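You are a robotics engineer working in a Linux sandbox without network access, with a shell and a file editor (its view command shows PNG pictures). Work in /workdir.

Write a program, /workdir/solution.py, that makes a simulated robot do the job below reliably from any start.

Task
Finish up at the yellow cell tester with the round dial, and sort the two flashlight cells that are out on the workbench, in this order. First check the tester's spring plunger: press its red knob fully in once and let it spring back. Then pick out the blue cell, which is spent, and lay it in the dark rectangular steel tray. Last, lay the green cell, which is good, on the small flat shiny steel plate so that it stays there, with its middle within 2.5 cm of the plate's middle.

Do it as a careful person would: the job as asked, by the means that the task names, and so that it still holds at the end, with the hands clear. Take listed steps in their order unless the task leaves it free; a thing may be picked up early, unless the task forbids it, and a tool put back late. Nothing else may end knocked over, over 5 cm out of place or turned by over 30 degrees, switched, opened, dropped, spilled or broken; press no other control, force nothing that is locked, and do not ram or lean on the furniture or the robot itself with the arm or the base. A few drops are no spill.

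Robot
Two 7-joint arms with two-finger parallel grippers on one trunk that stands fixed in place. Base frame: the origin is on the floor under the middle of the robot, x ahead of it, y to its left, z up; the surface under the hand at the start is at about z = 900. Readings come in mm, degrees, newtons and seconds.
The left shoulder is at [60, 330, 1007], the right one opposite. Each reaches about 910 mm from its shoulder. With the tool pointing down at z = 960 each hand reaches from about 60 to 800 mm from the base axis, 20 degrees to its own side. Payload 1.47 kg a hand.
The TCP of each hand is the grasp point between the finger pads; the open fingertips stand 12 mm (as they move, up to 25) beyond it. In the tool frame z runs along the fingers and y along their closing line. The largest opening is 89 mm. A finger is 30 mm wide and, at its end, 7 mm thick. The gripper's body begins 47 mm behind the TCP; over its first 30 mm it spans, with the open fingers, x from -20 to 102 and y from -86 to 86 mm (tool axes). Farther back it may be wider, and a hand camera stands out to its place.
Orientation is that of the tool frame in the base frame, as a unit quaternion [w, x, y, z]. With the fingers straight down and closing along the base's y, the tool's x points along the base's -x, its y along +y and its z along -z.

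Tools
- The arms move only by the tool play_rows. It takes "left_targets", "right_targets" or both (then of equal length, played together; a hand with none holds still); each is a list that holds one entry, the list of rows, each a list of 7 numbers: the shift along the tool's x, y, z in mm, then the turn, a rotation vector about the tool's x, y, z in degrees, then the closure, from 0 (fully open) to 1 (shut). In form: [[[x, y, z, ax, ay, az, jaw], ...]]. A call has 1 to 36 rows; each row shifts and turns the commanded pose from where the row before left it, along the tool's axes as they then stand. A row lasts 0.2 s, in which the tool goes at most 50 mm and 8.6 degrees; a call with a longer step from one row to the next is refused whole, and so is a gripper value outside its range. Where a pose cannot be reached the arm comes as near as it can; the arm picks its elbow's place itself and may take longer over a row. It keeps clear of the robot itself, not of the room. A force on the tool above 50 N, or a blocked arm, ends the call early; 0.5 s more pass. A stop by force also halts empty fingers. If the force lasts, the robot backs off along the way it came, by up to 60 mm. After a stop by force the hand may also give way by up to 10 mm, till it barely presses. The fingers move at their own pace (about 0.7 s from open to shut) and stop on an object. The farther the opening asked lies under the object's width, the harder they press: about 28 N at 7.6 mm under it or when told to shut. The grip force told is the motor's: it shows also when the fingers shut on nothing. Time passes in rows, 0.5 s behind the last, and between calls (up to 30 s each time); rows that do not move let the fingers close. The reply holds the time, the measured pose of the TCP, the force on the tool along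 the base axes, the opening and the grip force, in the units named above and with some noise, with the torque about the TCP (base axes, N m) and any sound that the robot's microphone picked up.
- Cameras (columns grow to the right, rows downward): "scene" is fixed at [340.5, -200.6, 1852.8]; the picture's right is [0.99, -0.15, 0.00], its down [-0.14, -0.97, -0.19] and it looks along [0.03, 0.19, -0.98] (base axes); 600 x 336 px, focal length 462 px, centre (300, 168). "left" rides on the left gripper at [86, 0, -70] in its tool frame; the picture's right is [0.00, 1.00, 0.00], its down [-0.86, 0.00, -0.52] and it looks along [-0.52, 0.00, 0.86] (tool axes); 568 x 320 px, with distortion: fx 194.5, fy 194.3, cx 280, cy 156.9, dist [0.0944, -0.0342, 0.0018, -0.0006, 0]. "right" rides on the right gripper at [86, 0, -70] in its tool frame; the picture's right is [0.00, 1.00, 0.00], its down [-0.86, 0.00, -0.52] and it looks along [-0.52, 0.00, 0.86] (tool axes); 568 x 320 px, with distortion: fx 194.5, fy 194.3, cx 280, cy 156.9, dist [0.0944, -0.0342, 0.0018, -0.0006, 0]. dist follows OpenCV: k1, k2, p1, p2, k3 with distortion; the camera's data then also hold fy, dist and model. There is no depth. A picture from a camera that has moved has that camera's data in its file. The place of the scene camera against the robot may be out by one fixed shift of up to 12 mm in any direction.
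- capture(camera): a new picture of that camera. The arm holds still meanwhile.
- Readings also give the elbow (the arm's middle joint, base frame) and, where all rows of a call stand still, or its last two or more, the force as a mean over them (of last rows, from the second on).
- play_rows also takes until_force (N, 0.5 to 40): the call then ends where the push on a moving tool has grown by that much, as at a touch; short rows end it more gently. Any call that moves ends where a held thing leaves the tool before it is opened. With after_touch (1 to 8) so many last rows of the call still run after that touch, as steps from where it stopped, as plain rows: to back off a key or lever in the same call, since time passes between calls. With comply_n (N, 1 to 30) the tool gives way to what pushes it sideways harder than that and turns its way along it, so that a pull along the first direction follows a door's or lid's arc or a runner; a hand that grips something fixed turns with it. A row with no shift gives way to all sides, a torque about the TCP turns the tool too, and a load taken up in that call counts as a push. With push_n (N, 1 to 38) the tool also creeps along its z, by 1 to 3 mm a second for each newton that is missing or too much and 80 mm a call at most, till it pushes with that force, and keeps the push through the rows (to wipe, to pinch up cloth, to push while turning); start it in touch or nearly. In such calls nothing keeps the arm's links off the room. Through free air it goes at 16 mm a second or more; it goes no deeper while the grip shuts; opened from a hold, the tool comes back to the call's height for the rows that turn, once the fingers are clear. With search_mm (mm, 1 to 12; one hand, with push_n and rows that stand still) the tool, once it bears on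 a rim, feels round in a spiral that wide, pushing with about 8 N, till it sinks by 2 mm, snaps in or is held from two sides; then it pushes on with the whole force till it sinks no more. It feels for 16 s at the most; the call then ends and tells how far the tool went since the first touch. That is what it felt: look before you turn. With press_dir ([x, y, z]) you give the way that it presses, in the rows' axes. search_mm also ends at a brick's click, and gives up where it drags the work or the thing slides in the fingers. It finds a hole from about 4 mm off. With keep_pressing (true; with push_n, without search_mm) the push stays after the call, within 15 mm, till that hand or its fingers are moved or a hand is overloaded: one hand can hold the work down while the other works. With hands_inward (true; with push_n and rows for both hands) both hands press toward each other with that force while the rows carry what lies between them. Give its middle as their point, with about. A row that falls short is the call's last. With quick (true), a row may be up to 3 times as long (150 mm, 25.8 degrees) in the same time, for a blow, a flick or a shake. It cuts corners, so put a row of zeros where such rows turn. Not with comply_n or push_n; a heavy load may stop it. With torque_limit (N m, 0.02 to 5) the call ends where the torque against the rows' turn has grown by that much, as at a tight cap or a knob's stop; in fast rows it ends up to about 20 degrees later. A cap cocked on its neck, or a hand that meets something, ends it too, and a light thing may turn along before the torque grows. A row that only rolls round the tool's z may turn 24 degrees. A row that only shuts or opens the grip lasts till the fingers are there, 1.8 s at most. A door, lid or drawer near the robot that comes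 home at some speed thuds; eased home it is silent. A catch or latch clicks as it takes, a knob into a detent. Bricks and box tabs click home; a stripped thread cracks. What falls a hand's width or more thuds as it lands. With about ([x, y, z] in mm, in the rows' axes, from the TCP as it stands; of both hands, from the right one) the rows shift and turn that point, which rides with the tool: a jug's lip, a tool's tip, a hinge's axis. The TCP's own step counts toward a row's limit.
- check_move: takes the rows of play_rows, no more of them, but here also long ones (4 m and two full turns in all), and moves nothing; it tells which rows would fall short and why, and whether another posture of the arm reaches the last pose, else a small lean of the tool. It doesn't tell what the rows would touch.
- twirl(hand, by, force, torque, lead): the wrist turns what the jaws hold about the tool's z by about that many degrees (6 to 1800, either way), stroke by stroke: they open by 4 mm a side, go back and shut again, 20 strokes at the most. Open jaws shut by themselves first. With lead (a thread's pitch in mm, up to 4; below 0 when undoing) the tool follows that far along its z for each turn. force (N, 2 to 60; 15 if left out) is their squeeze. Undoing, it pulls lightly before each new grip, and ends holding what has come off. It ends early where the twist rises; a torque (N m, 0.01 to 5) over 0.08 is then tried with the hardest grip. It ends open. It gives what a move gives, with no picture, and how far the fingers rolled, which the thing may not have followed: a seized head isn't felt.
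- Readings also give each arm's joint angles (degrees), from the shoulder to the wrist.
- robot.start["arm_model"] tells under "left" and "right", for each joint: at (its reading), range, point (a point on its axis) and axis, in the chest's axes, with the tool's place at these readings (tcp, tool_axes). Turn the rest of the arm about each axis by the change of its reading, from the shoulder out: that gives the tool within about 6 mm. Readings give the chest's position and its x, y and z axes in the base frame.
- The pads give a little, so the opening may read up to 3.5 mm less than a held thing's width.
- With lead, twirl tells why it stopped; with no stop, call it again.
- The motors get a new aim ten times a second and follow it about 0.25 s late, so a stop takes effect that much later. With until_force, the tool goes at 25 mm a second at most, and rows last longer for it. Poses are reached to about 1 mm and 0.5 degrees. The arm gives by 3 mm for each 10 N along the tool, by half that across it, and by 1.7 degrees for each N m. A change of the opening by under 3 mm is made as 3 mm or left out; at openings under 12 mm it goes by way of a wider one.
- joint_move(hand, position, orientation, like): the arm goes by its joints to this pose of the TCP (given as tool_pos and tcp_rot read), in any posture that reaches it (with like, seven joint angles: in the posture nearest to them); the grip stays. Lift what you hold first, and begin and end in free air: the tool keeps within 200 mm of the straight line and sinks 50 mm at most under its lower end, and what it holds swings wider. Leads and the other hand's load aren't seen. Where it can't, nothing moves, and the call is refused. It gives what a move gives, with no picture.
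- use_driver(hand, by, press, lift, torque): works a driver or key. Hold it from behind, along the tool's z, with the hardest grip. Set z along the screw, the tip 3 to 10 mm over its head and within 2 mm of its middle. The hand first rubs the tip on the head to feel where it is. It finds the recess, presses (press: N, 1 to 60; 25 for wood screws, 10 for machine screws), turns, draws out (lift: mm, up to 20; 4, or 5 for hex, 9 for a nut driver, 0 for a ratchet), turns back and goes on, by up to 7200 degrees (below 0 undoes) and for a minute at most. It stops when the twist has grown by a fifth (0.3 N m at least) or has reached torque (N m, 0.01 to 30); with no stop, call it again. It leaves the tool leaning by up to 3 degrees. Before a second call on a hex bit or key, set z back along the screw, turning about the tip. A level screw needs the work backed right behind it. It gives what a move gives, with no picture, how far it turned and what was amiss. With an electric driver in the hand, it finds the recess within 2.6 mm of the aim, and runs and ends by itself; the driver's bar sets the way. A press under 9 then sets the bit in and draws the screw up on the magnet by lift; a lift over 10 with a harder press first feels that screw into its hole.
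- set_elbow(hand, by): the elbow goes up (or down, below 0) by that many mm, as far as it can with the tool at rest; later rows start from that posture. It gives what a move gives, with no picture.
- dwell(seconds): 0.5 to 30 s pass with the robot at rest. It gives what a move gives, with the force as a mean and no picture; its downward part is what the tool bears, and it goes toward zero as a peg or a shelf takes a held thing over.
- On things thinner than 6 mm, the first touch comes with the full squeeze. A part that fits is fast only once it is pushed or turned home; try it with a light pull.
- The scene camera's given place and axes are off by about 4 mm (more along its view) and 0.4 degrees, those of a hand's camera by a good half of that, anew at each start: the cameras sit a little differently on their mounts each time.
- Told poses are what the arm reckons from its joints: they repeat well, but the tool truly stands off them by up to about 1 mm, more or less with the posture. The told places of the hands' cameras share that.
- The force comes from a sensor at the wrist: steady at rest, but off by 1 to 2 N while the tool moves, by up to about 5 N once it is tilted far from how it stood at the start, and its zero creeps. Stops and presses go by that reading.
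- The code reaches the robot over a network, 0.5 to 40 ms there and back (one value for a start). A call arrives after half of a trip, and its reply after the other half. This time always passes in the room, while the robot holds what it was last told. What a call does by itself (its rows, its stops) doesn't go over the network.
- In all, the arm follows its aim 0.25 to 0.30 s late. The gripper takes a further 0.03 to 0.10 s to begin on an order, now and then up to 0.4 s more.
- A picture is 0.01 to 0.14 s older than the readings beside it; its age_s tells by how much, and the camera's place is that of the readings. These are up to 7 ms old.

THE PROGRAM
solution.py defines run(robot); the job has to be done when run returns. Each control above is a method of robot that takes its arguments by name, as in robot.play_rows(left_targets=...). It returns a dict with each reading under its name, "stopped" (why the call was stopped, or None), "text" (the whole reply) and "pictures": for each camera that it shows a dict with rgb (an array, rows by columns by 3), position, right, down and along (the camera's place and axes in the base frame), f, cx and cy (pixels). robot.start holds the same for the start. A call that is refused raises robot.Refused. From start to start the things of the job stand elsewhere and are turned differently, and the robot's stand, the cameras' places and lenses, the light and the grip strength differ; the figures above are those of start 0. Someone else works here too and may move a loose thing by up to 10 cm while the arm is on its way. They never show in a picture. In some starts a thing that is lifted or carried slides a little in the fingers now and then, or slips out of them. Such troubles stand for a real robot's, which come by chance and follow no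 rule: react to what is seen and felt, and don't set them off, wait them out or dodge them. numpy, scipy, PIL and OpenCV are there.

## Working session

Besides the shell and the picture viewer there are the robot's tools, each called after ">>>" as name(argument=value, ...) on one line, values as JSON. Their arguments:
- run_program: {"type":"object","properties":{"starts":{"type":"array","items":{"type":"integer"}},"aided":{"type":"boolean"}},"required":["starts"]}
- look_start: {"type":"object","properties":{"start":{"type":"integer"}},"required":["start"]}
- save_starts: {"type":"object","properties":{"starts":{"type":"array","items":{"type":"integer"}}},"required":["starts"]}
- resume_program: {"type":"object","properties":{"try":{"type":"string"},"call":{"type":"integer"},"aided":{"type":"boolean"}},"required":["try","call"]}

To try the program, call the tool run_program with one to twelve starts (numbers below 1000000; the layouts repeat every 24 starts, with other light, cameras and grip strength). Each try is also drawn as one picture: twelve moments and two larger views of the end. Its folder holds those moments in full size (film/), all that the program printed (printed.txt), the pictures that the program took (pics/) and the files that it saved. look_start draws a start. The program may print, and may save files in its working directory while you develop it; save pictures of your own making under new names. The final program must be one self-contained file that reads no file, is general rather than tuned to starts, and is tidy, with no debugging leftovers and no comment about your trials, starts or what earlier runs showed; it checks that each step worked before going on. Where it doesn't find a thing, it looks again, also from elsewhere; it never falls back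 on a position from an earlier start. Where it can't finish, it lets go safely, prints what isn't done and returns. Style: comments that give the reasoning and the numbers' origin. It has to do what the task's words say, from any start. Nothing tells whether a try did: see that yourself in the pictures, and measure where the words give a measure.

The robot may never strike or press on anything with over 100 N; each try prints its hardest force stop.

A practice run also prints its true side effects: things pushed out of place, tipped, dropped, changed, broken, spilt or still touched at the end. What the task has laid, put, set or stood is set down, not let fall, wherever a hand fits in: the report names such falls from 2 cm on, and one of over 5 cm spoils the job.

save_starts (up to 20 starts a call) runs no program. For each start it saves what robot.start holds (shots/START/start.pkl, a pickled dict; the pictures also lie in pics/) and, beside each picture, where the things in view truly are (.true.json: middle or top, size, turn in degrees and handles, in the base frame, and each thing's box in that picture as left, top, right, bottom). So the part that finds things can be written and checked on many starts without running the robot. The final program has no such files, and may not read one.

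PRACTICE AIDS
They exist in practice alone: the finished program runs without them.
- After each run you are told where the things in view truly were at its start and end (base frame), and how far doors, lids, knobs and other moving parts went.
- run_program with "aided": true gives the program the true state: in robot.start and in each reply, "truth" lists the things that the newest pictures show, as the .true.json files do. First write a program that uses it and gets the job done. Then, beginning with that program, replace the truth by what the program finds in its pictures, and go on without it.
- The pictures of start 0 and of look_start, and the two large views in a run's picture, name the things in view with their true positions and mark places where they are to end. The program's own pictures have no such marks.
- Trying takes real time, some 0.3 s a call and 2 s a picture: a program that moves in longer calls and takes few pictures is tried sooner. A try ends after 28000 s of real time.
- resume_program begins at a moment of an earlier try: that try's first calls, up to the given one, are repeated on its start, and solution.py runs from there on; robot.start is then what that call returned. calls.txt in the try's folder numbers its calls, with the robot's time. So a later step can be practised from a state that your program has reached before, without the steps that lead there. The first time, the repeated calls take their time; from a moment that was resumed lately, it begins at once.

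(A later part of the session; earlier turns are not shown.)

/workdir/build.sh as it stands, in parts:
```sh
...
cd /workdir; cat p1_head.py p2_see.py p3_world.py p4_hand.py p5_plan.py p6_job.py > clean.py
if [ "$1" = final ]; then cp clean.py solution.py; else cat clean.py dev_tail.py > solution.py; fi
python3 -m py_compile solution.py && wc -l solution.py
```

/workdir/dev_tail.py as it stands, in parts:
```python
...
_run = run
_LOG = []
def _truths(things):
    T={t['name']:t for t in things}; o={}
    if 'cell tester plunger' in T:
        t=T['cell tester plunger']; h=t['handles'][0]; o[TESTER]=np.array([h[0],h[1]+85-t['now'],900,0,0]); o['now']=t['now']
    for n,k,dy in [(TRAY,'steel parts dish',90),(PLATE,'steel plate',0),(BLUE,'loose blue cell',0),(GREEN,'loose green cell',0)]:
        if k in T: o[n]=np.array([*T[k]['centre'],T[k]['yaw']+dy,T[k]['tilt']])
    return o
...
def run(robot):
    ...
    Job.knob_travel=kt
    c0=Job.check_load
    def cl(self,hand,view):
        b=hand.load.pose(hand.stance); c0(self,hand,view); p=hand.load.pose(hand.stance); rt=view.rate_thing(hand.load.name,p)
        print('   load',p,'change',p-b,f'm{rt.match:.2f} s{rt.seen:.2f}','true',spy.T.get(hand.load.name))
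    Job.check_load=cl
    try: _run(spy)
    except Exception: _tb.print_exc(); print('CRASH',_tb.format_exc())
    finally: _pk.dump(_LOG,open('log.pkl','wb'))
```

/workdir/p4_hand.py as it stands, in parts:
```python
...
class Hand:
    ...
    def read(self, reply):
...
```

>>> run_program(starts=[0,1,21,12], aided=true)

```text
start 0: the program ran to its end; ended at 164 s after 98 calls; force stops 0; side effects: none; picture: runs/007_start0/film.png
truly, at the start (base frame, mm): cell tester plunger middle [580.0, -127.0, 920.0], slid to -0.0 (shut 0.0, open 12.0); loose blue cell middle [572.0, -60.0, 928.0], turned -180.0 degrees; steel parts dish middle [413.0, -216.0, 915.0], turned 69.0 degrees; loose green cell middle [475.0, 14.0, 912.0], turned 90.0 degrees; steel plate middle [354.0, 155.0, 906.0], turned 21.0 degrees; dry wheel bearing middle [400.0, -400.0, 909.0], turned 90.0 degrees; thirteen millimetre wrench middle [280.0, -400.0, 902.0], turned 90.0 degrees; work light switch middle [421.0, 429.0, 933.0], turned to -24.0 degrees (shut -24.0, open 24.0); hub lug nut middle [700.0, 31.0, 917.0], turned 90.0 degrees; idler arm bushing middle [640.0, -400.0, 928.0], slid to 0.0 (shut 0.0, open 12.0); work light middle [380.0, 500.0, 933.0], turned -180.0 degrees
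truly, at the end (base frame, mm): cell tester plunger middle [580.0, -127.0, 920.0], slid to -0.0 (shut 0.0, open 12.0); loose blue cell middle [407.0, -222.0, 915.0], turned -34.0 degrees; steel parts dish middle [412.0, -217.0, 915.0], turned 69.0 degrees; loose green cell middle [359.0, 153.0, 924.0], turned 94.0 degrees; steel plate middle [354.0, 155.0, 906.0], turned 21.0 degrees; work light switch middle [421.0, 429.0, 933.0], turned to -24.0 degrees (shut -24.0, open 24.0); dry wheel bearing middle [400.0, -400.0, 909.0], turned 90.0 degrees; thirteen millimetre wrench middle [280.0, -400.0, 902.0], turned 90.0 degrees; work light middle [380.0, 500.0, 933.0], turned -180.0 degrees; door remote door button middle [309.0, -593.0, 926.0], slid to -0.0 (shut 0.0, open 5.0); door remote middle [320.0, -590.0, 910.0], turned 105.0 degrees; idler arm bushing middle [640.0, -400.0, 928.0], slid to 0.0 (shut 0.0, open 12.0); idler arm middle [655.0, -439.0, 915.0], turned -70.0 degrees; blue shop rag middle [615.0, -568.0, 912.0], its own corners [[668.0, -631.0, 903.0], [673.0, -621.0, 909.0], [689.0, -611.0, 910.0], [668.0, -630.0, 919.0]], 29% lying open
truly, parts that move: cell tester plunger slides from 0 (shut) to 12 (open) mm: -0 at the start, -0 to 12 on the way, -0 at the end; work light switch turns from -24 (shut) to 24 (open) degrees: -24 at the start, -24 to -24 on the way, -24 at the end; idler arm bushing slides from 0 (shut) to 12 (open) mm: 0 at the start, 0 to 0 on the way, 0 at the end; door remote door button slides from 0 (shut) to 5 (open) mm: -0 at the start, -0 to -0 on the way, -0 at the end; bearing packer ram slides from 0 (shut) to 42 (open) mm: -0 at the start, -0 to -0 on the way, -0 at the end
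[ 2.4 -1.6  0.   0.5  0. ]
   see blue cell True [ 410.8 -226.6  915.   149.5    0. ] m0.77 s0.94 e4.4 ERR [  3.8  -4.6   0.    3.5 -45. ]
   see green cell True [360.2 151.7 924.   93.9   0. ] m1.00 s1.00 e3.4 ERR [ 1.2 -1.3  0.  -0.1  0. ]
   see tester False [582.4 -60.9 900.   -0.4   0. ] m0.34 s0.56 e4.5 ERR [ 2.4 -0.9  0.  -0.4  0. ]
   see tray True [ 412.4 -217.8  930.   159.4    0. ] m0.95 s0.50 e3.8 ERR [ 0.4 -0.8  0.   0.4  0. ]
   see plate True [356.4 153.4 912.   21.5   0. ] m1.00 s0.88 e3.2 ERR [ 2.4 -1.6  0.   0.5  0. ]
   see blue cell True [ 410.8 -226.6  915.   149.5    0. ] m0.77 s0.94 e4.4 ERR [  3.8  -4.6   0.    3.5 -45. ]
   see green cell True [360.2 151.7 924.   93.9   0. ] m1.00 s1.00 e3.4 ERR [ 1.2 -1.3  0.  -0.1  0. ]
#95 dwell {'seconds': 2} 
#96 capture {'camera': 'left'} 
   see tester False [582.4 -60.9 900.   -0.4   0. ] m0.34 s0.56 e4.5 ERR [ 2.4 -0.9  0.  -0.4  0. ]
   see tray True [ 412.4 -217.8  930.   159.4    0. ] m0.95 s0.50 e3.8 ERR [ 0.4 -0.8  0.   0.4  0. ]
   see plate True [356.4 153.4 912.   21.5   0. ] m1.00 s0.88 e3.2 ERR [ 2.4 -1.6  0.   0.5  0. ]
   see blue cell True [ 410.8 -226.6  915.   149.5    0. ] m0.77 s0.92 e4.4 ERR [  3.8  -4.6   0.    3.5 -45. ]
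   see green cell True [360.2 151.6 924.   93.9   0. ] m1.00 s1.00 e3.4 ERR [ 1.2 -1.4  0.  -0.1  0. ]
#97 t=163.9 l 7r  [329.5, 360.7, 1179.2] F[0.2, -0.1, 0.2] w88.7 J[36, -40, -22, 111, -15, 105, -140] 
#98 capture {'camera': 'scene'} 
   see tester True [582.4 -60.9 900.   -0.4   0. ] m0.23 s1.00 e4.5 ERR [ 2.4 -0.9  0.  -0.4  0. ]
   see tray True [ 412.4 -217.8  930.   159.4    0. ] m0.74 s1.00 e3.8 ERR [ 0.4 -0.8  0.   0.4  0. ]
   see plate True [356.4 153.4 912.   21.5   0. ] m0.52 s0.90 e3.2 ERR [ 2.4 -1.6  0.   0.5  0. ]
   see blue cell True [ 410.8 -226.6  915.   149.5    0. ] m0.33 s1.00 e4.4 ERR [  3.8  -4.6   0.    3.5 -45. ]
   see green cell True [360.2 151.6 924.   93.9   0. ] m0.26 s1.00 e3.4 ERR [ 1.2 -1.4  0.  -0.1  0. ]
   see tester True [582.4 -60.9 900.   -0.4   0. ] m0.23 s1.00 e4.5 ERR [ 2.4 -0.9  0.  -0.4  0. ]
   see tray True [ 412.4 -217.8  930.   159.4    0. ] m0.74 s1.00 e3.8 ERR [ 0.4 -0.8  0.   0.4  0. ]
   see plate True [356.4 153.4 912.   21.5   0. ] m0.52 s0.90 e3.2 ERR [ 2.4 -1.6  0.   0.5  0. ]
   see blue cell True [ 410.8 -226.6  915.   149.5    0. ] m0.33 s1.00 e4.4 ERR [  3.8  -4.6   0.    3.5 -45. ]
   see green cell True [360.2 151.6 924.   93.9   0. ] m0.26 s1.00 e3.4 ERR [ 1.2 -1.4  0.  -0.1  0. ]
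Done.

start 1: the program ran to its end; ended at 130 s after 82 calls; force stops 0; side effects: none; picture: runs/007_start1/film.png
truly, at the start (base frame, mm): cell tester plunger middle [580.0, -177.0, 920.0], slid to -0.0 (shut 0.0, open 12.0); loose blue cell middle [572.0, -110.0, 928.0], turned -180.0 degrees; steel parts dish middle [392.0, -199.0, 915.0], turned 158.0 degrees; loose green cell middle [486.0, 9.0, 912.0], turned 90.0 degrees; steel plate middle [306.0, 73.0, 906.0], turned -165.0 degrees; hub lug nut middle [668.0, 30.0, 917.0], turned 90.0 degrees; work light switch middle [421.0, 379.0, 933.0], turned to -24.0 degrees (shut -24.0, open 24.0); thirteen millimetre wrench middle [280.0, -450.0, 902.0], turned 90.0 degrees; dry wheel bearing middle [400.0, -450.0, 909.0], turned 90.0 degrees; work light middle [380.0, 450.0, 933.0], turned -180.0 degrees
truly, at the end (base frame, mm): cell tester plunger middle [580.0, -177.0, 920.0], slid to -0.0 (shut 0.0, open 12.0); loose blue cell middle [387.0, -197.0, 915.0], turned -179.0 degrees; steel parts dish middle [392.0, -199.0, 915.0], turned 158.0 degrees; loose green cell middle [310.0, 74.0, 924.0], turned 90.0 degrees; steel plate middle [306.0, 73.0, 906.0], turned -165.0 degrees; work light switch middle [421.0, 379.0, 933.0], turned to -24.0 degrees (shut -24.0, open 24.0); work light middle [380.0, 450.0, 933.0], turned -180.0 degrees; thirteen millimetre wrench middle [280.0, -450.0, 902.0], turned 90.0 degrees; dry wheel bearing middle [400.0, -450.0, 909.0], turned 90.0 degrees; door remote door button middle [309.0, -643.0, 926.0], slid to -0.0 (shut 0.0, open 5.0); door remote middle [320.0, -640.0, 910.0], turned 105.0 degrees; idler arm bushing middle [640.0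, -450.0, 928.0], slid to 0.0 (shut 0.0, open 12.0); medium cross head screwdriver middle [519.0, 666.0, 913.0], turned 86.0 degrees; idler arm middle [655.0, -489.0, 915.0], turned -70.0 degrees
truly, parts that move: cell tester plunger slides from 0 (shut) to 12 (open) mm: -0 at the start, -0 to 12 on the way, -0 at the end; work light switch turns from -24 (shut) to 24 (open) degrees: -24 at the start, -24 to -24 on the way, -24 at the end; idler arm bushing slides from 0 (shut) to 12 (open) mm: 0 at the start, 0 to 0 on the way, 0 at the end; bearing packer ram slides from 0 (shut) to 42 (open) mm: -0 at the start, -0 to -0 on the way, -0 at the end; bearing packer lever turns from 0 (shut) to 100 (open) degrees: -0 at the start, -0 to -0 on the way, -0 at the end; door remote door button slides from 0 (shut) to 5 (open) mm: -0 at the start, -0 to -0 on the way, -0 at the end; bench cabinet middle first drawer slides from 0 (shut) to 294 (open) mm: 0 at the start, 0 to 0 on the way, 0 at the end; bench cabinet right first drawer slides from 0 (shut) to 294 (open) mm: 0 at the start, 0 to 0 on the way, 0 at the end
 0. ] m1.00 s0.86 e3.4 ERR [-0.7  1.7  0.   0.5  0. ]
   see blue cell True [ 391.9 -202.8  915.     0.     0. ] m0.75 s1.00 e4.9 ERR [ 4.9 -5.8  0.  -1.   0. ]
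   see green cell True [310.   75.2 924.   90.    0. ] m1.00 s1.00 e3.4 ERR [-0.   1.2  0.  -0.   0. ]
   see tester True [ 583.8 -109.2  900.    -0.3    0. ] m0.75 s0.68 e3.6 ERR [ 3.8  0.8  0.  -0.3  0. ]
   see tray True [ 394.4 -197.5  930.    68.1    0. ] m0.93 s0.53 e3.8 ERR [2.4 1.5 0.  0.1 0. ]
   see plate True [305.3  74.7 912.   15.5   0. ] m1.00 s0.86 e3.4 ERR [-0.7  1.7  0.   0.5  0. ]
   see blue cell True [ 391.9 -202.8  915.     0.     0. ] m0.75 s1.00 e4.9 ERR [ 4.9 -5.8  0.  -1.   0. ]
   see green cell True [310.   75.2 924.   90.    0. ] m1.00 s1.00 e3.4 ERR [-0.   1.2  0.  -0.   0. ]
#79 dwell {'seconds': 2} 
#80 capture {'camera': 'left'} 
   see tester True [ 583.8 -109.2  900.    -0.3    0. ] m0.73 s0.68 e3.6 ERR [ 3.8  0.8  0.  -0.3  0. ]
   see tray True [ 394.4 -197.5  930.    68.1    0. ] m0.93 s0.53 e3.8 ERR [2.4 1.5 0.  0.1 0. ]
   see plate True [305.3  74.7 912.   15.5   0. ] m1.00 s0.86 e3.4 ERR [-0.7  1.7  0.   0.5  0. ]
   see blue cell True [ 392.2 -203.2  915.     1.3    0. ] m0.71 s0.99 e4.9 ERR [ 5.2 -6.2  0.   0.3  0. ]
   see green cell True [310.1  75.3 924.   89.8   0. ] m1.00 s1.00 e3.4 ERR [ 0.1  1.3  0.  -0.2  0. ]
#81 t=130.0 l 8r  [329.3, 360.3, 1180.1] F[0.1, -0.1, 0.2] w88.7 J[35, -39, -22, 111, -14, 105, -141] 
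#82 capture {'camera': 'scene'} 
   see tester True [ 583.8 -109.2  900.    -0.3    0. ] m0.47 s1.00 e3.6 ERR [ 3.8  0.8  0.  -0.3  0. ]
   see tray True [ 394.4 -197.5  930.    68.1    0. ] m0.56 s1.00 e3.8 ERR [2.4 1.5 0.  0.1 0. ]
   see plate True [305.3  74.7 912.   15.5   0. ] m0.69 s0.90 e3.4 ERR [-0.7  1.7  0.   0.5  0. ]
   see blue cell True [ 392.2 -203.2  915.     1.3    0. ] m0.21 s1.00 e4.9 ERR [ 5.2 -6.2  0.   0.3  0. ]
   see green cell True [310.1  75.3 924.   89.8   0. ] m0.22 s1.00 e3.4 ERR [ 0.1  1.3  0.  -0.2  0. ]
   see tester True [ 583.8 -109.2  900.    -0.3    0. ] m0.47 s1.00 e3.6 ERR [ 3.8  0.8  0.  -0.3  0. ]
   see tray True [ 394.4 -197.5  930.    68.1    0. ] m0.56 s1.00 e3.8 ERR [2.4 1.5 0.  0.1 0. ]
   see plate True [305.3  74.7 912.   15.5   0. ] m0.69 s0.90 e3.4 ERR [-0.7  1.7  0.   0.5  0. ]
   see blue cell True [ 392.2 -203.2  915.     1.3    0. ] m0.21 s1.00 e4.9 ERR [ 5.2 -6.2  0.   0.3  0. ]
   see green cell True [310.1  75.3 924.   89.8   0. ] m0.22 s1.00 e3.4 ERR [ 0.1  1.3  0.  -0.2  0. ]
Done.

start 21: the program ran to its end; ended at 157 s after 89 calls; force stops 0; side effects: none; picture: runs/007_start21/film.png
truly, at the start (base frame, mm): cell tester plunger middle [580.0, -177.0, 920.0], slid to -0.0 (shut 0.0, open 12.0); loose blue cell middle [572.0, -110.0, 928.0], turned -180.0 degrees; steel parts dish middle [524.0, -271.0, 915.0], turned -91.0 degrees; loose green cell middle [497.0, 26.0, 912.0], turned 90.0 degrees; steel plate middle [384.0, -80.0, 906.0], turned -104.0 degrees; dry wheel bearing middle [400.0, -450.0, 909.0], turned 90.0 degrees; thirteen millimetre wrench middle [280.0, -450.0, 902.0], turned 90.0 degrees; idler arm bushing middle [640.0, -450.0, 928.0], slid to 0.0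 (shut 0.0, open 12.0); door remote door button middle [309.0, -643.0, 926.0], slid to -0.0 (shut 0.0, open 5.0); door remote middle [320.0, -640.0, 910.0], turned 105.0 degrees; work light switch middle [421.0, 379.0, 933.0], turned to -24.0 degrees (shut -24.0, open 24.0); idler arm middle [655.0, -489.0, 915.0], turned -70.0 degrees
truly, at the end (base frame, mm): cell tester plunger middle [580.0, -177.0, 920.0], slid to -0.0 (shut 0.0, open 12.0); loose blue cell middle [527.0, -307.0, 915.0], turned 158.0 degrees; steel parts dish middle [525.0, -305.0, 915.0], turned -91.0 degrees; loose green cell middle [386.0, -79.0, 924.0], turned 90.0 degrees; steel plate middle [384.0, -80.0, 906.0], turned -104.0 degrees; work light switch middle [421.0, 379.0, 933.0], turned to -24.0 degrees (shut -24.0, open 24.0); work light middle [380.0, 450.0, 933.0], turned -180.0 degrees; thirteen millimetre wrench middle [280.0, -450.0, 902.0], turned 90.0 degrees; dry wheel bearing middle [400.0, -450.0, 909.0], turned 90.0 degrees; flat light pack middle [380.0, 576.0, 933.0], turned -180.0 degrees; door remote door button middle [309.0, -643.0, 926.0], slid to -0.0 (shut 0.0, open 5.0); door remote middle [320.0, -640.0, 910.0], turned 105.0 degrees; idler arm bushing middle [640.0, -450.0, 928.0], slid to 0.0 (shut 0.0, open 12.0); medium cross head screwdriver middle [519.0, 666.0, 913.0], turned 86.0 degrees; idler arm middle [655.0, -489.0, 915.0], turned -70.0 degrees
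truly, parts that move: cell tester plunger slides from 0 (shut) to 12 (open) mm: -0 at the start, -0 to 12 on the way, -0 at the end; idler arm bushing slides from 0 (shut) to 12 (open) mm: 0 at the start, 0 to 0 on the way, 0 at the end; door remote door button slides from 0 (shut) to 5 (open) mm: -0 at the start, -0 to -0 on the way, -0 at the end; work light switch turns from -24 (shut) to 24 (open) degrees: -24 at the start, -24 to -24 on the way, -24 at the end; bearing packer ram slides from 0 (shut) to 42 (open) mm: -0 at the start, -0 to -0 on the way, -0 at the end; line winder crank turns from 0 (shut) to 360 (open) degrees: 0 at the start, 0 to 0 on the way, 0 at the end
, -161] 
#85 capture {'camera': 'right'} 
   see tray True [ 525.3 -304.8  930.    -1.5    0. ] m0.53 s0.96 e3.8 ERR [ 0.3  0.2  0.  -0.5  0. ]
   see plate True [383.6 -78.9 912.   75.7   0. ] m0.99 s0.94 e4.0 ERR [-0.4  1.1  0.  -0.3  0. ]
   see blue cell True [ 524.8 -302.5  915.   158.8    0. ] m1.00 s1.00 e4.5 ERR [-2.2  4.5  0.   0.8  0. ]
   see green cell True [385.6 -78.8 924.   88.7   0. ] m1.00 s1.00 e3.4 ERR [-0.4  0.2  0.  -1.3  0. ]
   see tray True [ 525.3 -304.8  930.    -1.5    0. ] m0.53 s0.96 e3.8 ERR [ 0.3  0.2  0.  -0.5  0. ]
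   see plate True [383.6 -78.9 912.   75.7   0. ] m0.99 s0.94 e4.0 ERR [-0.4  1.1  0.  -0.3  0. ]
   see blue cell True [ 524.8 -302.5  915.   158.8    0. ] m1.00 s1.00 e4.5 ERR [-2.2  4.5  0.   0.8  0. ]
   see green cell True [385.6 -78.8 924.   88.7   0. ] m1.00 s1.00 e3.4 ERR [-0.4  0.2  0.  -1.3  0. ]
#86 dwell {'seconds': 2} 
#87 capture {'camera': 'right'} 
   see tray True [ 525.3 -304.8  930.    -1.5    0. ] m0.54 s0.96 e3.8 ERR [ 0.3  0.2  0.  -0.5  0. ]
   see plate True [383.6 -78.9 912.   75.7   0. ] m0.99 s0.94 e4.0 ERR [-0.4  1.1  0.  -0.3  0. ]
   see blue cell True [ 524.9 -302.5  915.   158.6    0. ] m1.00 s1.00 e4.5 ERR [-2.1  4.5  0.   0.6  0. ]
   see green cell True [385.6 -78.8 924.   88.7   0. ] m1.00 s1.00 e3.4 ERR [-0.4  0.2  0.  -1.3  0. ]
#88 t=156.7 r 8r  [329.4, -359.5, 1181.8] F[-0.1, -0.1, -0.3] w88.8 J[-6, -34, 0, 111, 0, 102, -161] 
#89 capture {'camera': 'scene'} 
   see tester True [ 578.6 -113.   900.    -0.9    0. ] m0.83 s1.00 e4.5 ERR [-1.4 -3.   0.  -0.9  0. ]
   see tray True [ 525.3 -304.8  930.    -1.5    0. ] m0.86 s1.00 e3.8 ERR [ 0.3  0.2  0.  -0.5  0. ]
   see plate True [383.6 -78.9 912.   75.7   0. ] m0.93 s0.98 e4.0 ERR [-0.4  1.1  0.  -0.3  0. ]
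   see blue cell True [ 524.9 -302.5  915.   158.6    0. ] m0.69 s1.00 e4.5 ERR [-2.1  4.5  0.   0.6  0. ]
   see green cell True [385.6 -78.8 924.   88.7   0. ] m0.84 s1.00 e3.4 ERR [-0.4  0.2  0.  -1.3  0. ]
   see tester True [ 578.6 -113.   900.    -0.9    0. ] m0.83 s1.00 e4.5 ERR [-1.4 -3.   0.  -0.9  0. ]
   see tray True [ 525.3 -304.8  930.    -1.5    0. ] m0.86 s1.00 e3.8 ERR [ 0.3  0.2  0.  -0.5  0. ]
   see plate True [383.6 -78.9 912.   75.7   0. ] m0.93 s0.98 e4.0 ERR [-0.4  1.1  0.  -0.3  0. ]
   see blue cell True [ 524.9 -302.5  915.   158.6    0. ] m0.69 s1.00 e4.5 ERR [-2.1  4.5  0.   0.6  0. ]
   see green cell True [385.6 -78.8 924.   88.7   0. ] m0.84 s1.00 e3.4 ERR [-0.4  0.2  0.  -1.3  0. ]
Done.

start 12: the program ran to its end; ended at 156 s after 107 calls; force stops 0; side effects: none; picture: runs/007_start12/film.png
truly, at the start (base frame, mm): cell tester plunger middle [730.0, -76.0, 920.0], slid to -0.0 (shut 0.0, open 12.0); loose blue cell middle [722.0, -10.0, 928.0], turned -180.0 degrees; steel parts dish middle [537.0, -50.0, 915.0], turned 76.0 degrees; loose green cell middle [680.0, 177.0, 912.0], turned 90.0 degrees; steel plate middle [417.0, 193.0, 906.0], turned 177.0 degrees; thirteen millimetre wrench middle [430.0, -350.0, 902.0], turned 90.0 degrees; dry wheel bearing middle [550.0, -350.0, 909.0], turned 90.0 degrees
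truly, at the end (base frame, mm): cell tester plunger middle [730.0, -76.0, 920.0], slid to -0.0 (shut 0.0, open 12.0); loose blue cell middle [661.0, 23.0, 912.0], turned 86.0 degrees; steel parts dish middle [537.0, -50.0, 915.0], turned 76.0 degrees; loose green cell middle [680.0, 177.0, 912.0], turned 90.0 degrees; steel plate middle [417.0, 193.0, 906.0], turned 177.0 degrees; thirteen millimetre wrench middle [430.0, -350.0, 902.0], turned 90.0 degrees; door remote door button middle [459.0, -543.0, 926.0], slid to -0.0 (shut 0.0, open 5.0); dry wheel bearing middle [550.0, -350.0, 909.0], turned 90.0 degrees; door remote middle [470.0, -540.0, 910.0], turned 105.0 degrees; work light switch middle [571.0, 479.0, 933.0], turned to -24.0 degrees (shut -24.0, open 24.0); work light middle [530.0, 550.0, 933.0], turned -180.0 degrees; flat light pack middle [530.0, 676.0, 933.0], turned -180.0 degrees
truly, parts that move: cell tester plunger slides from 0 (shut) to 12 (open) mm: -0 at the start, -0 to 12 on the way, -0 at the end; work light switch turns from -24 (shut) to 24 (open) degrees: -24 at the start, -24 to -24 on the way, -24 at the end; bench cabinet right first drawer slides from 0 (shut) to 294 (open) mm: 0 at the start, 0 to 0 on the way, 0 at the end; idler arm bushing slides from 0 (shut) to 12 (open) mm: 0 at the start, 0 to 0 on the way, 0 at the end; bearing packer ram slides from 0 (shut) to 42 (open) mm: -0 at the start, -0 to -0 on the way, -0 at the end; bench cabinet right second drawer slides from 0 (shut) to 294 (open) mm: 0 at the start, 0 to 0 on the way, 0 at the end; door remote door button slides from 0 (shut) to 5 (open) mm: -0 at the start, -0 to -0 on the way, -0 at the end
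 [-1.7  1.5  0.  -0.   0. ]
   see plate True [415.5 189.8 912.   -2.1   0. ] m0.97 s0.32 e5.5 ERR [-1.5 -3.2  0.   0.9  0. ]
   see blue cell True [660.2  20.1 912.   85.7   0. ] m0.68 s1.00 e2.9 ERR [  -0.8   -2.9    0.    -0.3 -135. ]
   see green cell True [673.5 172.9 912.   84.7   0. ] m0.91 s1.00 e5.1 ERR [-6.5 -4.1  0.  -5.3  0. ]
#100 t=146.1 l 2r  [460.8, -30.4, 1145.7] F[0.3, 0.2, 0.0] w88.9 J[74, 7, -34, 82, 0, 82, -152] 
#101 capture {'camera': 'left'} 
   see tester True [724.5  -8.2 900.    0.    0. ] m0.88 s0.99 e5.3 ERR [-5.5  1.8  0.   0.   0. ]
   see tray True [535.2 -48.4 930.  166.    0. ] m0.91 s1.00 e4.1 ERR [-1.8  1.6  0.  -0.   0. ]
   see plate True [415.5 189.8 912.   -2.1   0. ] m0.97 s0.35 e5.5 ERR [-1.5 -3.2  0.   0.9  0. ]
   see blue cell True [660.2  20.1 912.   85.7   0. ] m0.63 s1.00 e2.9 ERR [  -0.8   -2.9    0.    -0.3 -135. ]
   see green cell True [673.5 172.9 912.   84.5   0. ] m0.89 s1.00 e5.2 ERR [-6.5 -4.1  0.  -5.5  0. ]
#102 t=147.8 l 4r  [564.1, 24.6, 1102.9] F[-0.3, 0.6, 0.2] w88.9 J[73, 10, -42, 90, -2, 63, -149] 
#103 capture {'camera': 'left'} 
   see tester True [727.4  -8.9 900.    0.5   0. ] m0.87 s1.00 e4.4 ERR [-2.6  1.1  0.   0.5  0. ]
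   see tray True [535.2 -48.4 930.  166.    0. ] m0.89 s0.58 e4.1 ERR [-1.8  1.6  0.  -0.   0. ]
   see blue cell True [660.2  20.1 912.   85.7   0. ] m0.81 s1.00 e2.9 ERR [  -0.8   -2.9    0.    -0.3 -135. ]
   see green cell True [676.3 173.  912.   85.5   0. ] m0.97 s1.00 e4.3 ERR [-3.7 -4.   0.  -4.5  0. ]
   plan_grasp -> Grasp(stance=Stance(position=array([657.3,  28.8, 930.5]), yaw=np.float64(265.72830316407993), lean=20), opening=38, width=24.0, room=3.5) (0.2s)
#104 t=151.6 l 36r  [592.0, 33.6, 1082.0] F[0.6, 0.4, 0.1] w38.2 J[46, 53, -44, 23, 15, 114, -78] ['left hand out of reach, approached as far as the arm can: row 12 (row 12: the arm is stretched; short by 3.0 m']
#105 t=152.3 l 1r  [592.0, 33.6, 1081.8] F[0.6, 0.3, 0.1] w38.2 J[46, 53, -44, 23, 15, 114, -78] 
#106 t=153.0 l 26r  [591.9, 33.7, 1081.8] F[0.4, 0.5, -0.1] w38.2 J[46, 53, -43, 23, 15, 114, -77] ['left hand out of reach, approached as far as the arm can: row 1 (row 1: the arm is stretched; short by 3.0 mm ']
Trouble: the left hand did not get where it was sent.
#107 t=156.1 l 11r  [330.4, 360.7, 1179.6] F[0.4, 0.0, -0.1] w38.2 J[75, -55, -33, 109, -31, 117, -116] 
Not done: lay the blue cell in the tray; lay the green cell on the plate; see with the hands clear that both cells stay in place.
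```

```bash
cd /workdir && python3 - <<'E'
s=open('dev_tail.py').read()
s=s.replace('''_LOG = []
''','''_LOG = []
_TXT = []
import builtins as _b
def print(*a):
    line=' '.join(str(x) for x in a); _TXT.append(line)
    if line.startswith(('Trouble','Done','Not done','CRASH')): _b.print(line[:1500])
''')
s=s.replace("finally: _pk.dump(_LOG,open('log.pkl','wb'))","finally: _pk.dump(_LOG,open('log.pkl','wb')); open('log.txt','w').write('\\n'.join(_TXT))")
open('dev_tail.py','w').write(s)
E
grep -vE "^   see (tester|tray|plate|green)" runs/007_start12/printed.txt | sed -E 's/F\[[^]]*\]//; s/np.float64//; s/Stance\(position=array//' | cut -c1-210 | awk '/^#18 /,/^#72 /'; for s in 0 1 21; do echo == $s; grep -E "Trouble|left the tool|out of reach" runs/007_start$s/printed.txt | cut -c1-220; done
```

```text
#18 t=26.4 r 3r  [727.5, -95.9, 939.0]  w0.0 J[43, 39, -31, 78, 15, 48, -166] 
#19 capture {'camera': 'right'} 
   knob 12.0 true 12.0
#20 t=29.1 r 10r  [727.7, -112.3, 938.9]  w0.0 J[41, 37, -30, 80, 15, 47, -168] 
#21 capture {'camera': 'right'} 
   knob 0.0 true -0.0
#22 t=31.1 r 7r  [692.0, -111.5, 1035.0]  w0.0 J[47, 27, -34, 80, 10, 57, -165] 
#23 t=32.9 r 6r  [515.7, -52.2, 1130.3]  w88.9 J[53, 14, -27, 73, 6, 93, -158] 
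#24 capture {'camera': 'right'} 
   see blue cell True [725.2  -8.1 928.    2.7   0. ] m0.91 s1.00 e3.0 ERR [3.2 1.9 0.  2.7 0. ]
#25 t=34.6 r 4r  [628.1, -10.1, 1102.3]  w88.9 J[55, 25, -31, 70, 4, 69, -153] 
#26 capture {'camera': 'right'} 
   see blue cell True [725.3  -8.9 928.    1.2   0. ] m0.99 s1.00 e3.8 ERR [3.3 1.1 0.  1.2 0. ]
   plan_grasp -> Grasp(stance=([702.8, -10.9, 946.5]), yaw=(1.2172431828203507), lean=20), opening=38, width=24.0, room=3.8991038299385323) (0.1s)
#27 t=36.6 r 3r  [684.1, -11.3, 1036.2]  w37.4 J[49, 35, -31, 66, 10, 63, -157] 
#28 t=37.7 r 3r  [692.5, -11.5, 1009.3]  w37.4 J[48, 37, -30, 68, 10, 59, -158] 
#29 capture {'camera': 'right'} 
   see blue cell True [725.2  -8.8 928.    1.    0. ] m1.00 s1.00 e3.0 ERR [3.2 1.2 0.  1.  0. ]
   plan_grasp -> Grasp(stance=([702.7, -10.7, 946.5]), yaw=(1.0010628539253803), lean=20), opening=38, width=24.0, room=3.759712603452325) (0.1s)
#30 t=40.1 r 5r  [692.0, -10.1, 974.3]  w37.4 J[49, 38, -29, 73, 10, 54, -158] 
#31 t=42.9 r 11r feel [703.6, -10.8, 947.3]  w37.4 J[47, 41, -28, 72, 11, 52, -158] 
#32 t=44.4 r 4r  [703.6, -10.9, 947.2]  w23.8 J[47, 41, -28, 72, 11, 52, -158] 
#33 t=46.1 r 5r  [692.6, -11.4, 975.6]  w0.0 J[49, 38, -30, 73, 11, 54, -158] ['stopped in row 5 (right hand): the held thing left the tool; the commanded pose is now the measured one']
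Trouble: the blue cell slipped out of the fingers.
#34 t=47.6 r 5r  [670.9, -12.4, 1034.7]  w0.0 J[51, 32, -31, 71, 8, 61, -156] 
#35 t=49.5 r 6r  [515.2, -50.9, 1130.3]  w88.9 J[55, 15, -30, 72, 7, 93, -158] 
#36 capture {'camera': 'right'} 
   see blue cell True [661.6  21.3 912.   81.8   0. ] m0.90 s1.00 e4.5 ERR [   0.6   -1.7    0.    -4.2 -135. ]
#37 t=52.1 r 4r  [564.8, 13.1, 1103.1]  w88.9 J[62, 14, -29, 84, -2, 65, -149] 
#38 capture {'camera': 'right'} 
   see blue cell True [664.3  22.9 912.   85.9   0. ] m0.92 s1.00 e4.0 ERR [   3.3   -0.1    0.    -0.1 -135. ]
   plan_grasp -> Grasp(stance=([664.1,  21.4, 930.5]), yaw=(85.90732587055483), lean=20), opening=38, width=24.0, room=7.0) (0.2s)
#39 t=55.3 r 36r  [589.2, 8.7, 1086.0]  w38.2 J[48, 51, -34, 24, 6, 108, -87] ['right hand out of reach, approached as far as the arm can: row 10 (row 10: the arm is stretched; short by 2.0 ']
#40 t=56.1 r 3r  [588.6, 7.4, 1085.5]  w38.2 J[48, 52, -34, 24, 6, 109, -86] ['right hand out of reach, approached as far as the arm can: row 1 (row 1: the arm is stretched; short by 2.0 mm']
#41 t=56.9 r 29r  [587.8, 6.9, 1084.3]  w38.2 J[48, 51, -34, 24, 6, 109, -85] ['right hand out of reach, approached as far as the arm can: row 1 (row 1: the arm is stretched; short by 3.0 mm']
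Trouble: the right hand did not get where it was sent.
#42 t=60.2 r 12r  [329.9, -360.9, 1179.1]  w38.2 J[58, -48, -31, 110, -24, 110, -127] 
#43 t=63.1 l 11r  [463.5, -32.5, 1146.4]  w88.9 J[49, 7, -6, 80, -4, 83, -149] 
#44 capture {'camera': 'left'} 
   see blue cell True [656.7  21.6 912.   85.3   0. ] m0.89 s1.00 e4.8 ERR [  -4.3   -1.4    0.    -0.7 -135. ]
#45 t=64.9 l 4r  [560.1, 26.4, 1102.6]  w88.9 J[44, 7, -10, 91, -10, 64, -144] 
#46 capture {'camera': 'left'} 
   see blue cell True [658.9  23.1 912.   86.2   0. ] m0.94 s1.00 e3.9 ERR [  -2.1    0.1    0.     0.2 -135. ]
   plan_grasp -> Grasp(stance=([656.2,  34.6, 929.1]), yaw=(86.2059006931329), lean=-10), opening=38, width=24.0, room=3.5) (0.3s)
#47 t=68.9 l 14r  [657.1, 46.3, 1036.2]  w38.5 J[30, 40, -16, 49, 20, 88, -76] 
#48 t=70.3 l 4r  [656.8, 39.8, 993.5]  w38.5 J[32, 39, -16, 59, 20, 80, -77] 
#49 capture {'camera': 'left'} 
   see blue cell True [660.2  20.1 912.   85.7   0. ] m0.96 s1.00 e2.9 ERR [  -0.8   -2.9    0.    -0.3 -135. ]
   plan_grasp -> Grasp(stance=([657.3,  28.8, 930.5]), yaw=(265.72830316407993), lean=20), opening=38, width=24.0, room=3.5) (0.3s)
#50 t=72.3 l 4r  [657.1, 47.2, 1035.4]  w38.5 J[30, 40, -16, 51, 19, 87, -76] 
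#51 t=75.0 l 26r  [657.6, 56.2, 1034.9]  w38.5 J[28, 58, -24, 16, 21, 107, -4] ['left hand out of reach, approached as far as the arm can: row 10 (row 10: the arm is stretched; short by 1.0 m']
#52 t=75.7 l 17r  [655.7, 56.8, 1033.0]  w38.5 J[29, 56, -24, 22, 21, 105, -1] ['left hand out of reach, approached as far as the arm can: row 1 (row 1: the arm is stretched; short by 2.0 mm ']
Trouble: the left hand did not get where it was sent.
#53 t=80.2 l 19r  [328.7, 359.2, 1180.2]  w38.5 J[48, -43, -27, 111, -20, 108, -133] 
#54 t=82.7 r 10r  [513.8, -50.4, 1128.1]  w88.6 J[71, 19, -52, 72, 15, 95, -163] 
#55 capture {'camera': 'right'} 
   see blue cell True [660.2  20.1 912.   85.7   0. ] m0.82 s1.00 e2.9 ERR [  -0.8   -2.9    0.    -0.3 -135. ]
#56 t=84.4 r 4r  [564.4, 10.4, 1105.0]  w88.6 J[80, 17, -52, 85, 5, 64, -154] 
#57 capture {'camera': 'right'} 
   see blue cell True [660.2  20.1 912.   85.7   0. ] m0.67 s1.00 e2.9 ERR [  -0.8   -2.9    0.    -0.3 -135. ]
   plan_grasp -> Grasp(stance=([660.1,  18.5, 930.5]), yaw=(85.72830316407993), lean=20), opening=38, width=24.0, room=5.3244455289536745) (0.2s)
#58 t=87.7 r 36r  [587.5, 5.3, 1086.1]  w38.5 J[51, 53, -47, 24, 17, 110, -89] ['right hand out of reach, approached as far as the arm can: row 10 (row 10: the arm is stretched; short by 2.0 ']
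#59 t=88.4 r 3r  [586.2, 4.7, 1084.6]  w38.5 J[51, 52, -45, 25, 15, 109, -88] ['right hand out of reach, approached as far as the arm can: row 1 (row 1: the arm is stretched; short by 2.0 mm']
#60 t=89.1 r 29r  [585.5, 4.0, 1083.9]  w38.5 J[51, 52, -45, 26, 15, 109, -87] ['right hand out of reach, approached as far as the arm can: row 1 (row 1: the arm is stretched; short by 3.0 mm']
Trouble: the right hand did not get where it was sent.
#61 t=91.9 r 11r  [515.1, -51.2, 1129.6]  w88.9 J[58, 15, -34, 73, 9, 93, -159] 
#62 capture {'camera': 'right'} 
   see blue cell True [660.2  20.1 912.   85.7   0. ] m0.78 s1.00 e2.9 ERR [  -0.8   -2.9    0.    -0.3 -135. ]
#63 t=93.6 r 4r  [563.4, 11.0, 1103.0]  w88.9 J[69, 15, -37, 85, 0, 65, -151] 
#64 capture {'camera': 'right'} 
   see blue cell True [660.2  20.1 912.   85.7   0. ] m0.63 s1.00 e2.9 ERR [  -0.8   -2.9    0.    -0.3 -135. ]
   plan_grasp -> Grasp(stance=([660.1,  18.5, 930.5]), yaw=(85.72830316407993), lean=20), opening=38, width=24.0, room=5.297217852870247) (0.2s)
#65 t=97.0 r 36r  [587.1, 4.7, 1084.4]  w38.5 J[47, 54, -38, 19, 11, 112, -85] ['right hand out of reach, approached as far as the arm can: row 11 (row 11: the arm is stretched; short by 3.0 ']
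#66 t=97.8 r 3r  [586.9, 4.7, 1084.4]  w38.5 J[48, 53, -38, 21, 11, 111, -85] ['right hand out of reach, approached as far as the arm can: row 1 (row 1: the arm is stretched; short by 2.0 mm']
#67 t=98.5 r 29r  [586.3, 4.2, 1083.4]  w38.5 J[48, 54, -38, 20, 11, 111, -84] ['right hand out of reach, approached as far as the arm can: row 1 (row 1: the arm is stretched; short by 3.0 mm']
Trouble: the right hand did not get where it was sent.
#68 t=101.8 r 12r  [329.6, -360.6, 1179.6]  w38.5 J[64, -50, -32, 110, -26, 112, -124] 
#69 t=104.7 l 11r  [463.9, -32.1, 1147.0]  w88.6 J[64, 7, -22, 81, -1, 82, -151] 
#70 capture {'camera': 'left'} 
   see blue cell True [660.2  20.1 912.   85.7   0. ] m0.65 s1.00 e2.9 ERR [  -0.8   -2.9    0.    -0.3 -135. ]
   see blue cell True [660.2  20.1 912.   85.7   0. ] m0.65 s1.00 e2.9 ERR [  -0.8   -2.9    0.    -0.3 -135. ]
#71 t=106.4 l 2r  [460.6, -30.2, 1145.9]  w88.6 J[64, 7, -22, 82, -2, 82, -150] 
#72 capture {'camera': 'left'} 
== 0
#34 t=52.4 r 11r  [407.3, -193.6, 977.2] F[-0.2, -0.1, -0.2] w0.0 J[66, -40, -36, 148, -42, 55, -124] ['stopped in row 9 (right hand): the held thing left the tool; the commanded pose is now the measured one']
Trouble: the blue cell slipped out of the fingers.
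Trouble: the green cell is not between the fingers.
== 1
Trouble: the knob is not beside the fingers.
== 21
```

```bash
cd /workdir && cat > show.sh <<'E'
#!/bin/bash
# show.sh run from to [exclude regex]
f=runs/$1/log.txt; [ -f $f ] || f=runs/$1/printed.txt
awk "/^#$2 /,/^#$3 /" $f | grep -vE "${4:-^   see (tester|tray|plate)}" | sed -E 's/np.float64//; s/Stance\(position=array//; s/  +/ /g; s/\{.camera.: (.*)\}/\1/' | cut -c1-200
E
chmod +x show.sh; grep -n -B12 "knob is not beside" runs/007_start1/printed.txt | cut -c1-170; echo; ./show.sh 007_start0 26 36 "see (tester|tray|plate|green)";  grep -B16 -A8 "green cell is not between" runs/007_start0/printed.txt | grep -vE "see (tester|tray|plate|blue)" | cut -c1-200; ls runs/007_start1/pics | head -20
```

```text
26-   see green cell True [488.3  10.9 912.   90.1   0. ] m0.98 s1.00 e3.5 ERR [2.3 1.9 0.  0.1 0. ]
27-   plan_press -> (Stance(position=array([ 583.6, -212.8,  935.3]), yaw=np.float64(-0.016927085480292536), lean=0), 12.000000000000021) (0.0s)
28-#6 t=11.4 r 4r  [583.4, -213.3, 1035.7] F[0.1, 0.2, -0.1] w0.0 J[55, 16, -49, 91, 12, 78, -175] 
29-#7 t=12.7 r 4r  [584.1, -212.9, 979.6] F[0.1, 0.1, 0.0] w0.0 J[50, 16, -42, 99, 11, 68, -175] 
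30-#8 capture {'camera': 'right'} 
31-   see tester True [ 589.3 -107.8  900.     2.9    0. ] m0.55 s0.83 e4.5 ERR [9.3 2.2 0.  2.9 0. ]
32-   see blue cell True [ 575.5 -107.5  928.     1.3    0. ] m0.89 s1.00 e2.9 ERR [3.5 2.5 0.  1.3 0. ]
33-   plan_press -> (Stance(position=array([ 594.5, -211.6,  935.3]), yaw=np.float64(2.8695493947210293), lean=0), 11.999999999999975) (0.0s)
34-#9 t=15.8 r 3r  [594.3, -211.6, 965.8] F[0.7, 0.4, 0.0] w0.0 J[33, 16, -23, 97, 7, 67, -175] 
35-#10 t=18.7 r 12r feel [594.1, -211.0, 934.6] F[0.5, -0.1, 0.1] w0.0 J[33, 17, -23, 101, 7, 62, -175] 
36-#11 capture {'camera': 'right'} 
37-   knob None true -0.0
38:Trouble: the knob is not beside the fingers.

#26 t=38.4 r 2r [552.3, -62.3, 1035.6] F[0.1, -0.2, 0.0] w38.4 J[63, 21, -43, 84, 14, 80, -161] 
#27 t=39.6 r 3r [552.7, -62.3, 1007.6] F[0.0, -0.2, 0.3] w38.4 J[63, 21, -42, 88, 14, 76, -161] 
#28 capture 'right' 
 see blue cell True [571.7 -60.1 928. 0.4 0. ] m0.94 s1.00 e3.0 ERR [-0.3 -0.1 0. 0.4 0. ]
 plan_grasp -> Grasp(stance=([549.2, -61.7, 946.5]), yaw=(0.3656622708708237), lean=20), opening=38, width=24.0, room=2.695487479576599) (0.8s)
#29 t=42.7 r 5r [539.0, -61.4, 974.5] F[-0.1, -0.1, 0.1] w38.4 J[77, 5, -45, 117, -9, 42, -141] 
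#30 t=45.5 r 11r feel [549.9, -61.5, 947.1] F[-0.1, -0.1, 0.2] w38.4 J[74, 9, -44, 118, -5, 37, -145] 
#31 t=47.0 r 4r [549.9, -61.5, 947.1] F[-0.2, 0.0, 0.1] w23.9 J[74, 9, -44, 118, -5, 37, -145] 
#32 t=48.6 r 5r [539.7, -61.6, 974.9] F[0.0, -0.1, -0.7] w23.9 J[76, 5, -44, 117, -10, 42, -142] 
#33 t=50.0 r 4r [504.3, -62.0, 974.9] F[0.1, -0.1, -0.8] w23.6 J[77, -2, -42, 123, -18, 43, -134] 
 plan_release -> ([ 390.9, -217.5, 934.1]), yaw=(0.6039338557290805), lean=np.float64(20.036532930949356)) (0.1s)
 carrying_height -> 977.1061773508583 (0.0s)
#34 t=52.4 r 11r [407.3, -193.6, 977.2] F[-0.2, -0.1, -0.2] w0.0 J[66, -40, -36, 148, -42, 55, -124] ['stopped in row 9 (right hand): the held thing left the tool; the commanded pose is now the measur
Trouble: the blue cell slipped out of the fingers.
#35 t=54.0 r 5r [386.0, -193.2, 1035.2] F[-0.1, -0.2, -0.1] w0.0 J[66, -46, -29, 143, -37, 66, -126] 
#36 t=55.3 r 4r [390.0, -214.5, 1129.7] F[-0.2, 0.0, -0.3] w88.7 J[72, -31, -36, 112, -18, 94, -134] 
   see green cell True [477.1  12.5 912.   90.    0. ] m1.00 s1.00 e3.5 ERR [ 2.1 -1.5  0.  -0.   0. ]
   plan_grasp -> Grasp(stance=Stance(position=array([477.1,  12.5, 924.6]), yaw=np.float64(359.9796366985293), lean=0), opening=70, width=50.0, room=10.0) (1.4s)
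#65 t=107.8 l 3r  [476.7, 12.8, 1035.2] F[0.4, -0.3, 0.3] w70.1 J[51, 9, -15, 94, 2, 76, -144] 
#66 t=109.2 l 4r  [477.6, 11.7, 989.2] F[0.1, 0.2, 0.2] w70.1 J[50, 9, -14, 101, 2, 68, -144] 
#67 capture {'camera': 'left'} 
   see green cell True [478.   13.9 912.   90.    0. ] m1.00 s1.00 e2.9 ERR [ 3.  -0.1  0.  -0.   0. ]
   plan_grasp -> Grasp(stance=Stance(position=array([478. ,  13.9, 924.6]), yaw=np.float64(359.9577389577494), lean=0), opening=70, width=50.0, room=10.0) (1.3s)
#68 t=113.5 l 5r  [478.2, 14.3, 955.3] F[0.2, -0.1, 0.4] w70.1 J[50, 10, -14, 105, 3, 63, -145] 
#69 t=116.5 l 12r feel [478.0, 14.0, 924.8] F[0.1, 0.0, 0.3] w70.1 J[49, 13, -13, 108, 3, 59, -145] 
#70 t=118.7 l 4r  [478.0, 14.0, 924.7] F[0.5, -0.2, 0.5] w0.0 J[49, 13, -13, 108, 3, 59, -145] 
#71 t=120.6 l 4r  [478.0, 14.0, 924.8] F[0.1, -0.2, 0.3] w70.1 J[49, 13, -13, 108, 3, 59, -145] 
Trouble: the green cell is not between the fingers.
#72 t=122.6 l 7r  [478.0, 14.5, 1035.6] F[0.5, -0.2, 0.5] w70.1 J[48, 9, -12, 94, 2, 76, -144] 
#73 t=124.4 l 6r  [353.9, 155.1, 1067.7] F[0.4, -0.1, 0.5] w88.7 J[50, -28, -15, 126, -7, 80, -147] 
#74 capture {'camera': 'left'} 
   see green cell True [389.1  13.9 912.   93.6   0. ] m1.00 s1.00 e3.9 ERR [ 3.1 -1.1  0.   0.6  0. ]
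000_left.json
000_left.png
000_right.json
000_right.png
000_scene.json
000_scene.png
004_right.json
004_right.png
006_right.json
006_right.png
010_right.json
010_right.png
014_right.json
014_right.png
017_right.json
017_right.png
020_right.json
020_right.png
023_right.json
023_right.png
```

```bash
cd /workdir && cp solution.py solution_dev_backup.py && cat > solution.py <<'E'
def run(robot):
    def show(r):
        b=[t for t in r.get('truth',[]) if t['name']=='loose blue cell']
        print(r['time_s'],r['right_tool_pos'],r['right_force'],r['right_moment'],r['right_gripper_width'],r['right_gripper_force'],[(t['centre'],t['yaw'],t['tilt']) for t in b],r['stopped'])
    show(robot.start)
    show(robot.capture(camera='right'))
    for i in range(12):
        show(robot.play_rows(right_targets=[[[0,0,-4,0,0,0,1]]]))
E
```

```text
(no output)
```

>>> resume_program(try="007_start12", call=32, aided=true)

```text
start 12: the program crashed; ended at 44 s after 1 calls; force stops 0; side effects: test cell0 is still touched; picture: runs/008_start12/film.png
truly, at the start (base frame, mm): cell tester plunger middle [730.0, -76.0, 920.0], slid to -0.0 (shut 0.0, open 12.0); loose blue cell middle [722.0, -10.0, 928.0], turned -180.0 degrees; steel parts dish middle [537.0, -50.0, 915.0], turned 76.0 degrees; loose green cell middle [680.0, 177.0, 912.0], turned 90.0 degrees; steel plate middle [417.0, 193.0, 906.0], turned 177.0 degrees; thirteen millimetre wrench middle [430.0, -350.0, 902.0], turned 90.0 degrees; dry wheel bearing middle [550.0, -350.0, 909.0], turned 90.0 degrees
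truly, at the end (base frame, mm): cell tester plunger middle [730.0, -76.0, 920.0], slid to -0.0 (shut 0.0, open 12.0); loose blue cell middle [722.0, -11.0, 928.0], turned -179.0 degrees; steel parts dish middle [537.0, -50.0, 915.0], turned 76.0 degrees; loose green cell middle [680.0, 177.0, 912.0], turned 90.0 degrees; steel plate middle [417.0, 193.0, 906.0], turned 177.0 degrees; hub lug nut middle [850.0, 71.0, 917.0], turned 90.0 degrees; bench cabinet right first drawer middle [543.0, -190.0, 743.0], slid to 0.0 (shut 0.0, open 294.0); hub lug nut middle [1015.0, 102.0, 991.0], turned 90.0 degrees; hub lug nut middle [993.0, 169.0, 991.0], turned 90.0 degrees; idler arm bushing middle [790.0, -350.0, 928.0], slid to 0.0 (shut 0.0, open 12.0); work light switch middle [571.0, 479.0, 933.0], turned to -24.0 degrees (shut -24.0, open 24.0); work light middle [530.0, 550.0, 933.0], turned -180.0 degrees; dry wheel bearing middle [550.0, -350.0, 909.0], turned 90.0 degrees; idler arm middle [805.0, -389.0, 915.0], turned -70.0 degrees; hub dust cap middle [1050.0, 150.0, 1003.0], turned 90.0 degrees; hub lug nut middle [1085.0, 102.0, 991.0], turned 90.0 degrees
truly, parts that move: cell tester plunger slides from 0 (shut) to 12 (open) mm: -0 at the start, -0 to 12 on the way, -0 at the end; work light switch turns from -24 (shut) to 24 (open) degrees: -24 at the start, -24 to -24 on the way, -24 at the end; bench cabinet right first drawer slides from 0 (shut) to 294 (open) mm: 0 at the start, 0 to 0 on the way, 0 at the end; idler arm bushing slides from 0 (shut) to 12 (open) mm: 0 at the start, 0 to 0 on the way, 0 at the end; bench cabinet right second drawer slides from 0 (shut) to 294 (open) mm: 0 at the start, 0 to 0 on the way, 0 at the end
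44.4 [703.6, -10.9, 946.8] [0.0, -0.2, -0.1] [0.01, 0.0, 0.01] 23.8 25.4 [([722.0, -11.0, 928.0], -179.0, 0)] None
Traceback (most recent call last):
  File "solution.py", line 6, in run
    show(robot.capture(camera='right'))
    ~~~~^^^^^^^^^^^^^^^^^^^^^^^^^^^^^^^
  File "solution.py", line 4, in show
    print(r['time_s'],r['right_tool_pos'],r['right_force'],r['right_moment'],r['right_gripper_width'],r['right_gripper_force'],[(t['centre'],t['yaw'],t['tilt']) for t in b],r['stopped'])
          ~^^^^^^^^^^
KeyError: 'time_s'
```

```bash
cd /workdir && sed -i "s/    show(robot.capture(camera='right'))/    robot.capture(camera='right')/" solution.py
```

```text
(no output)
```

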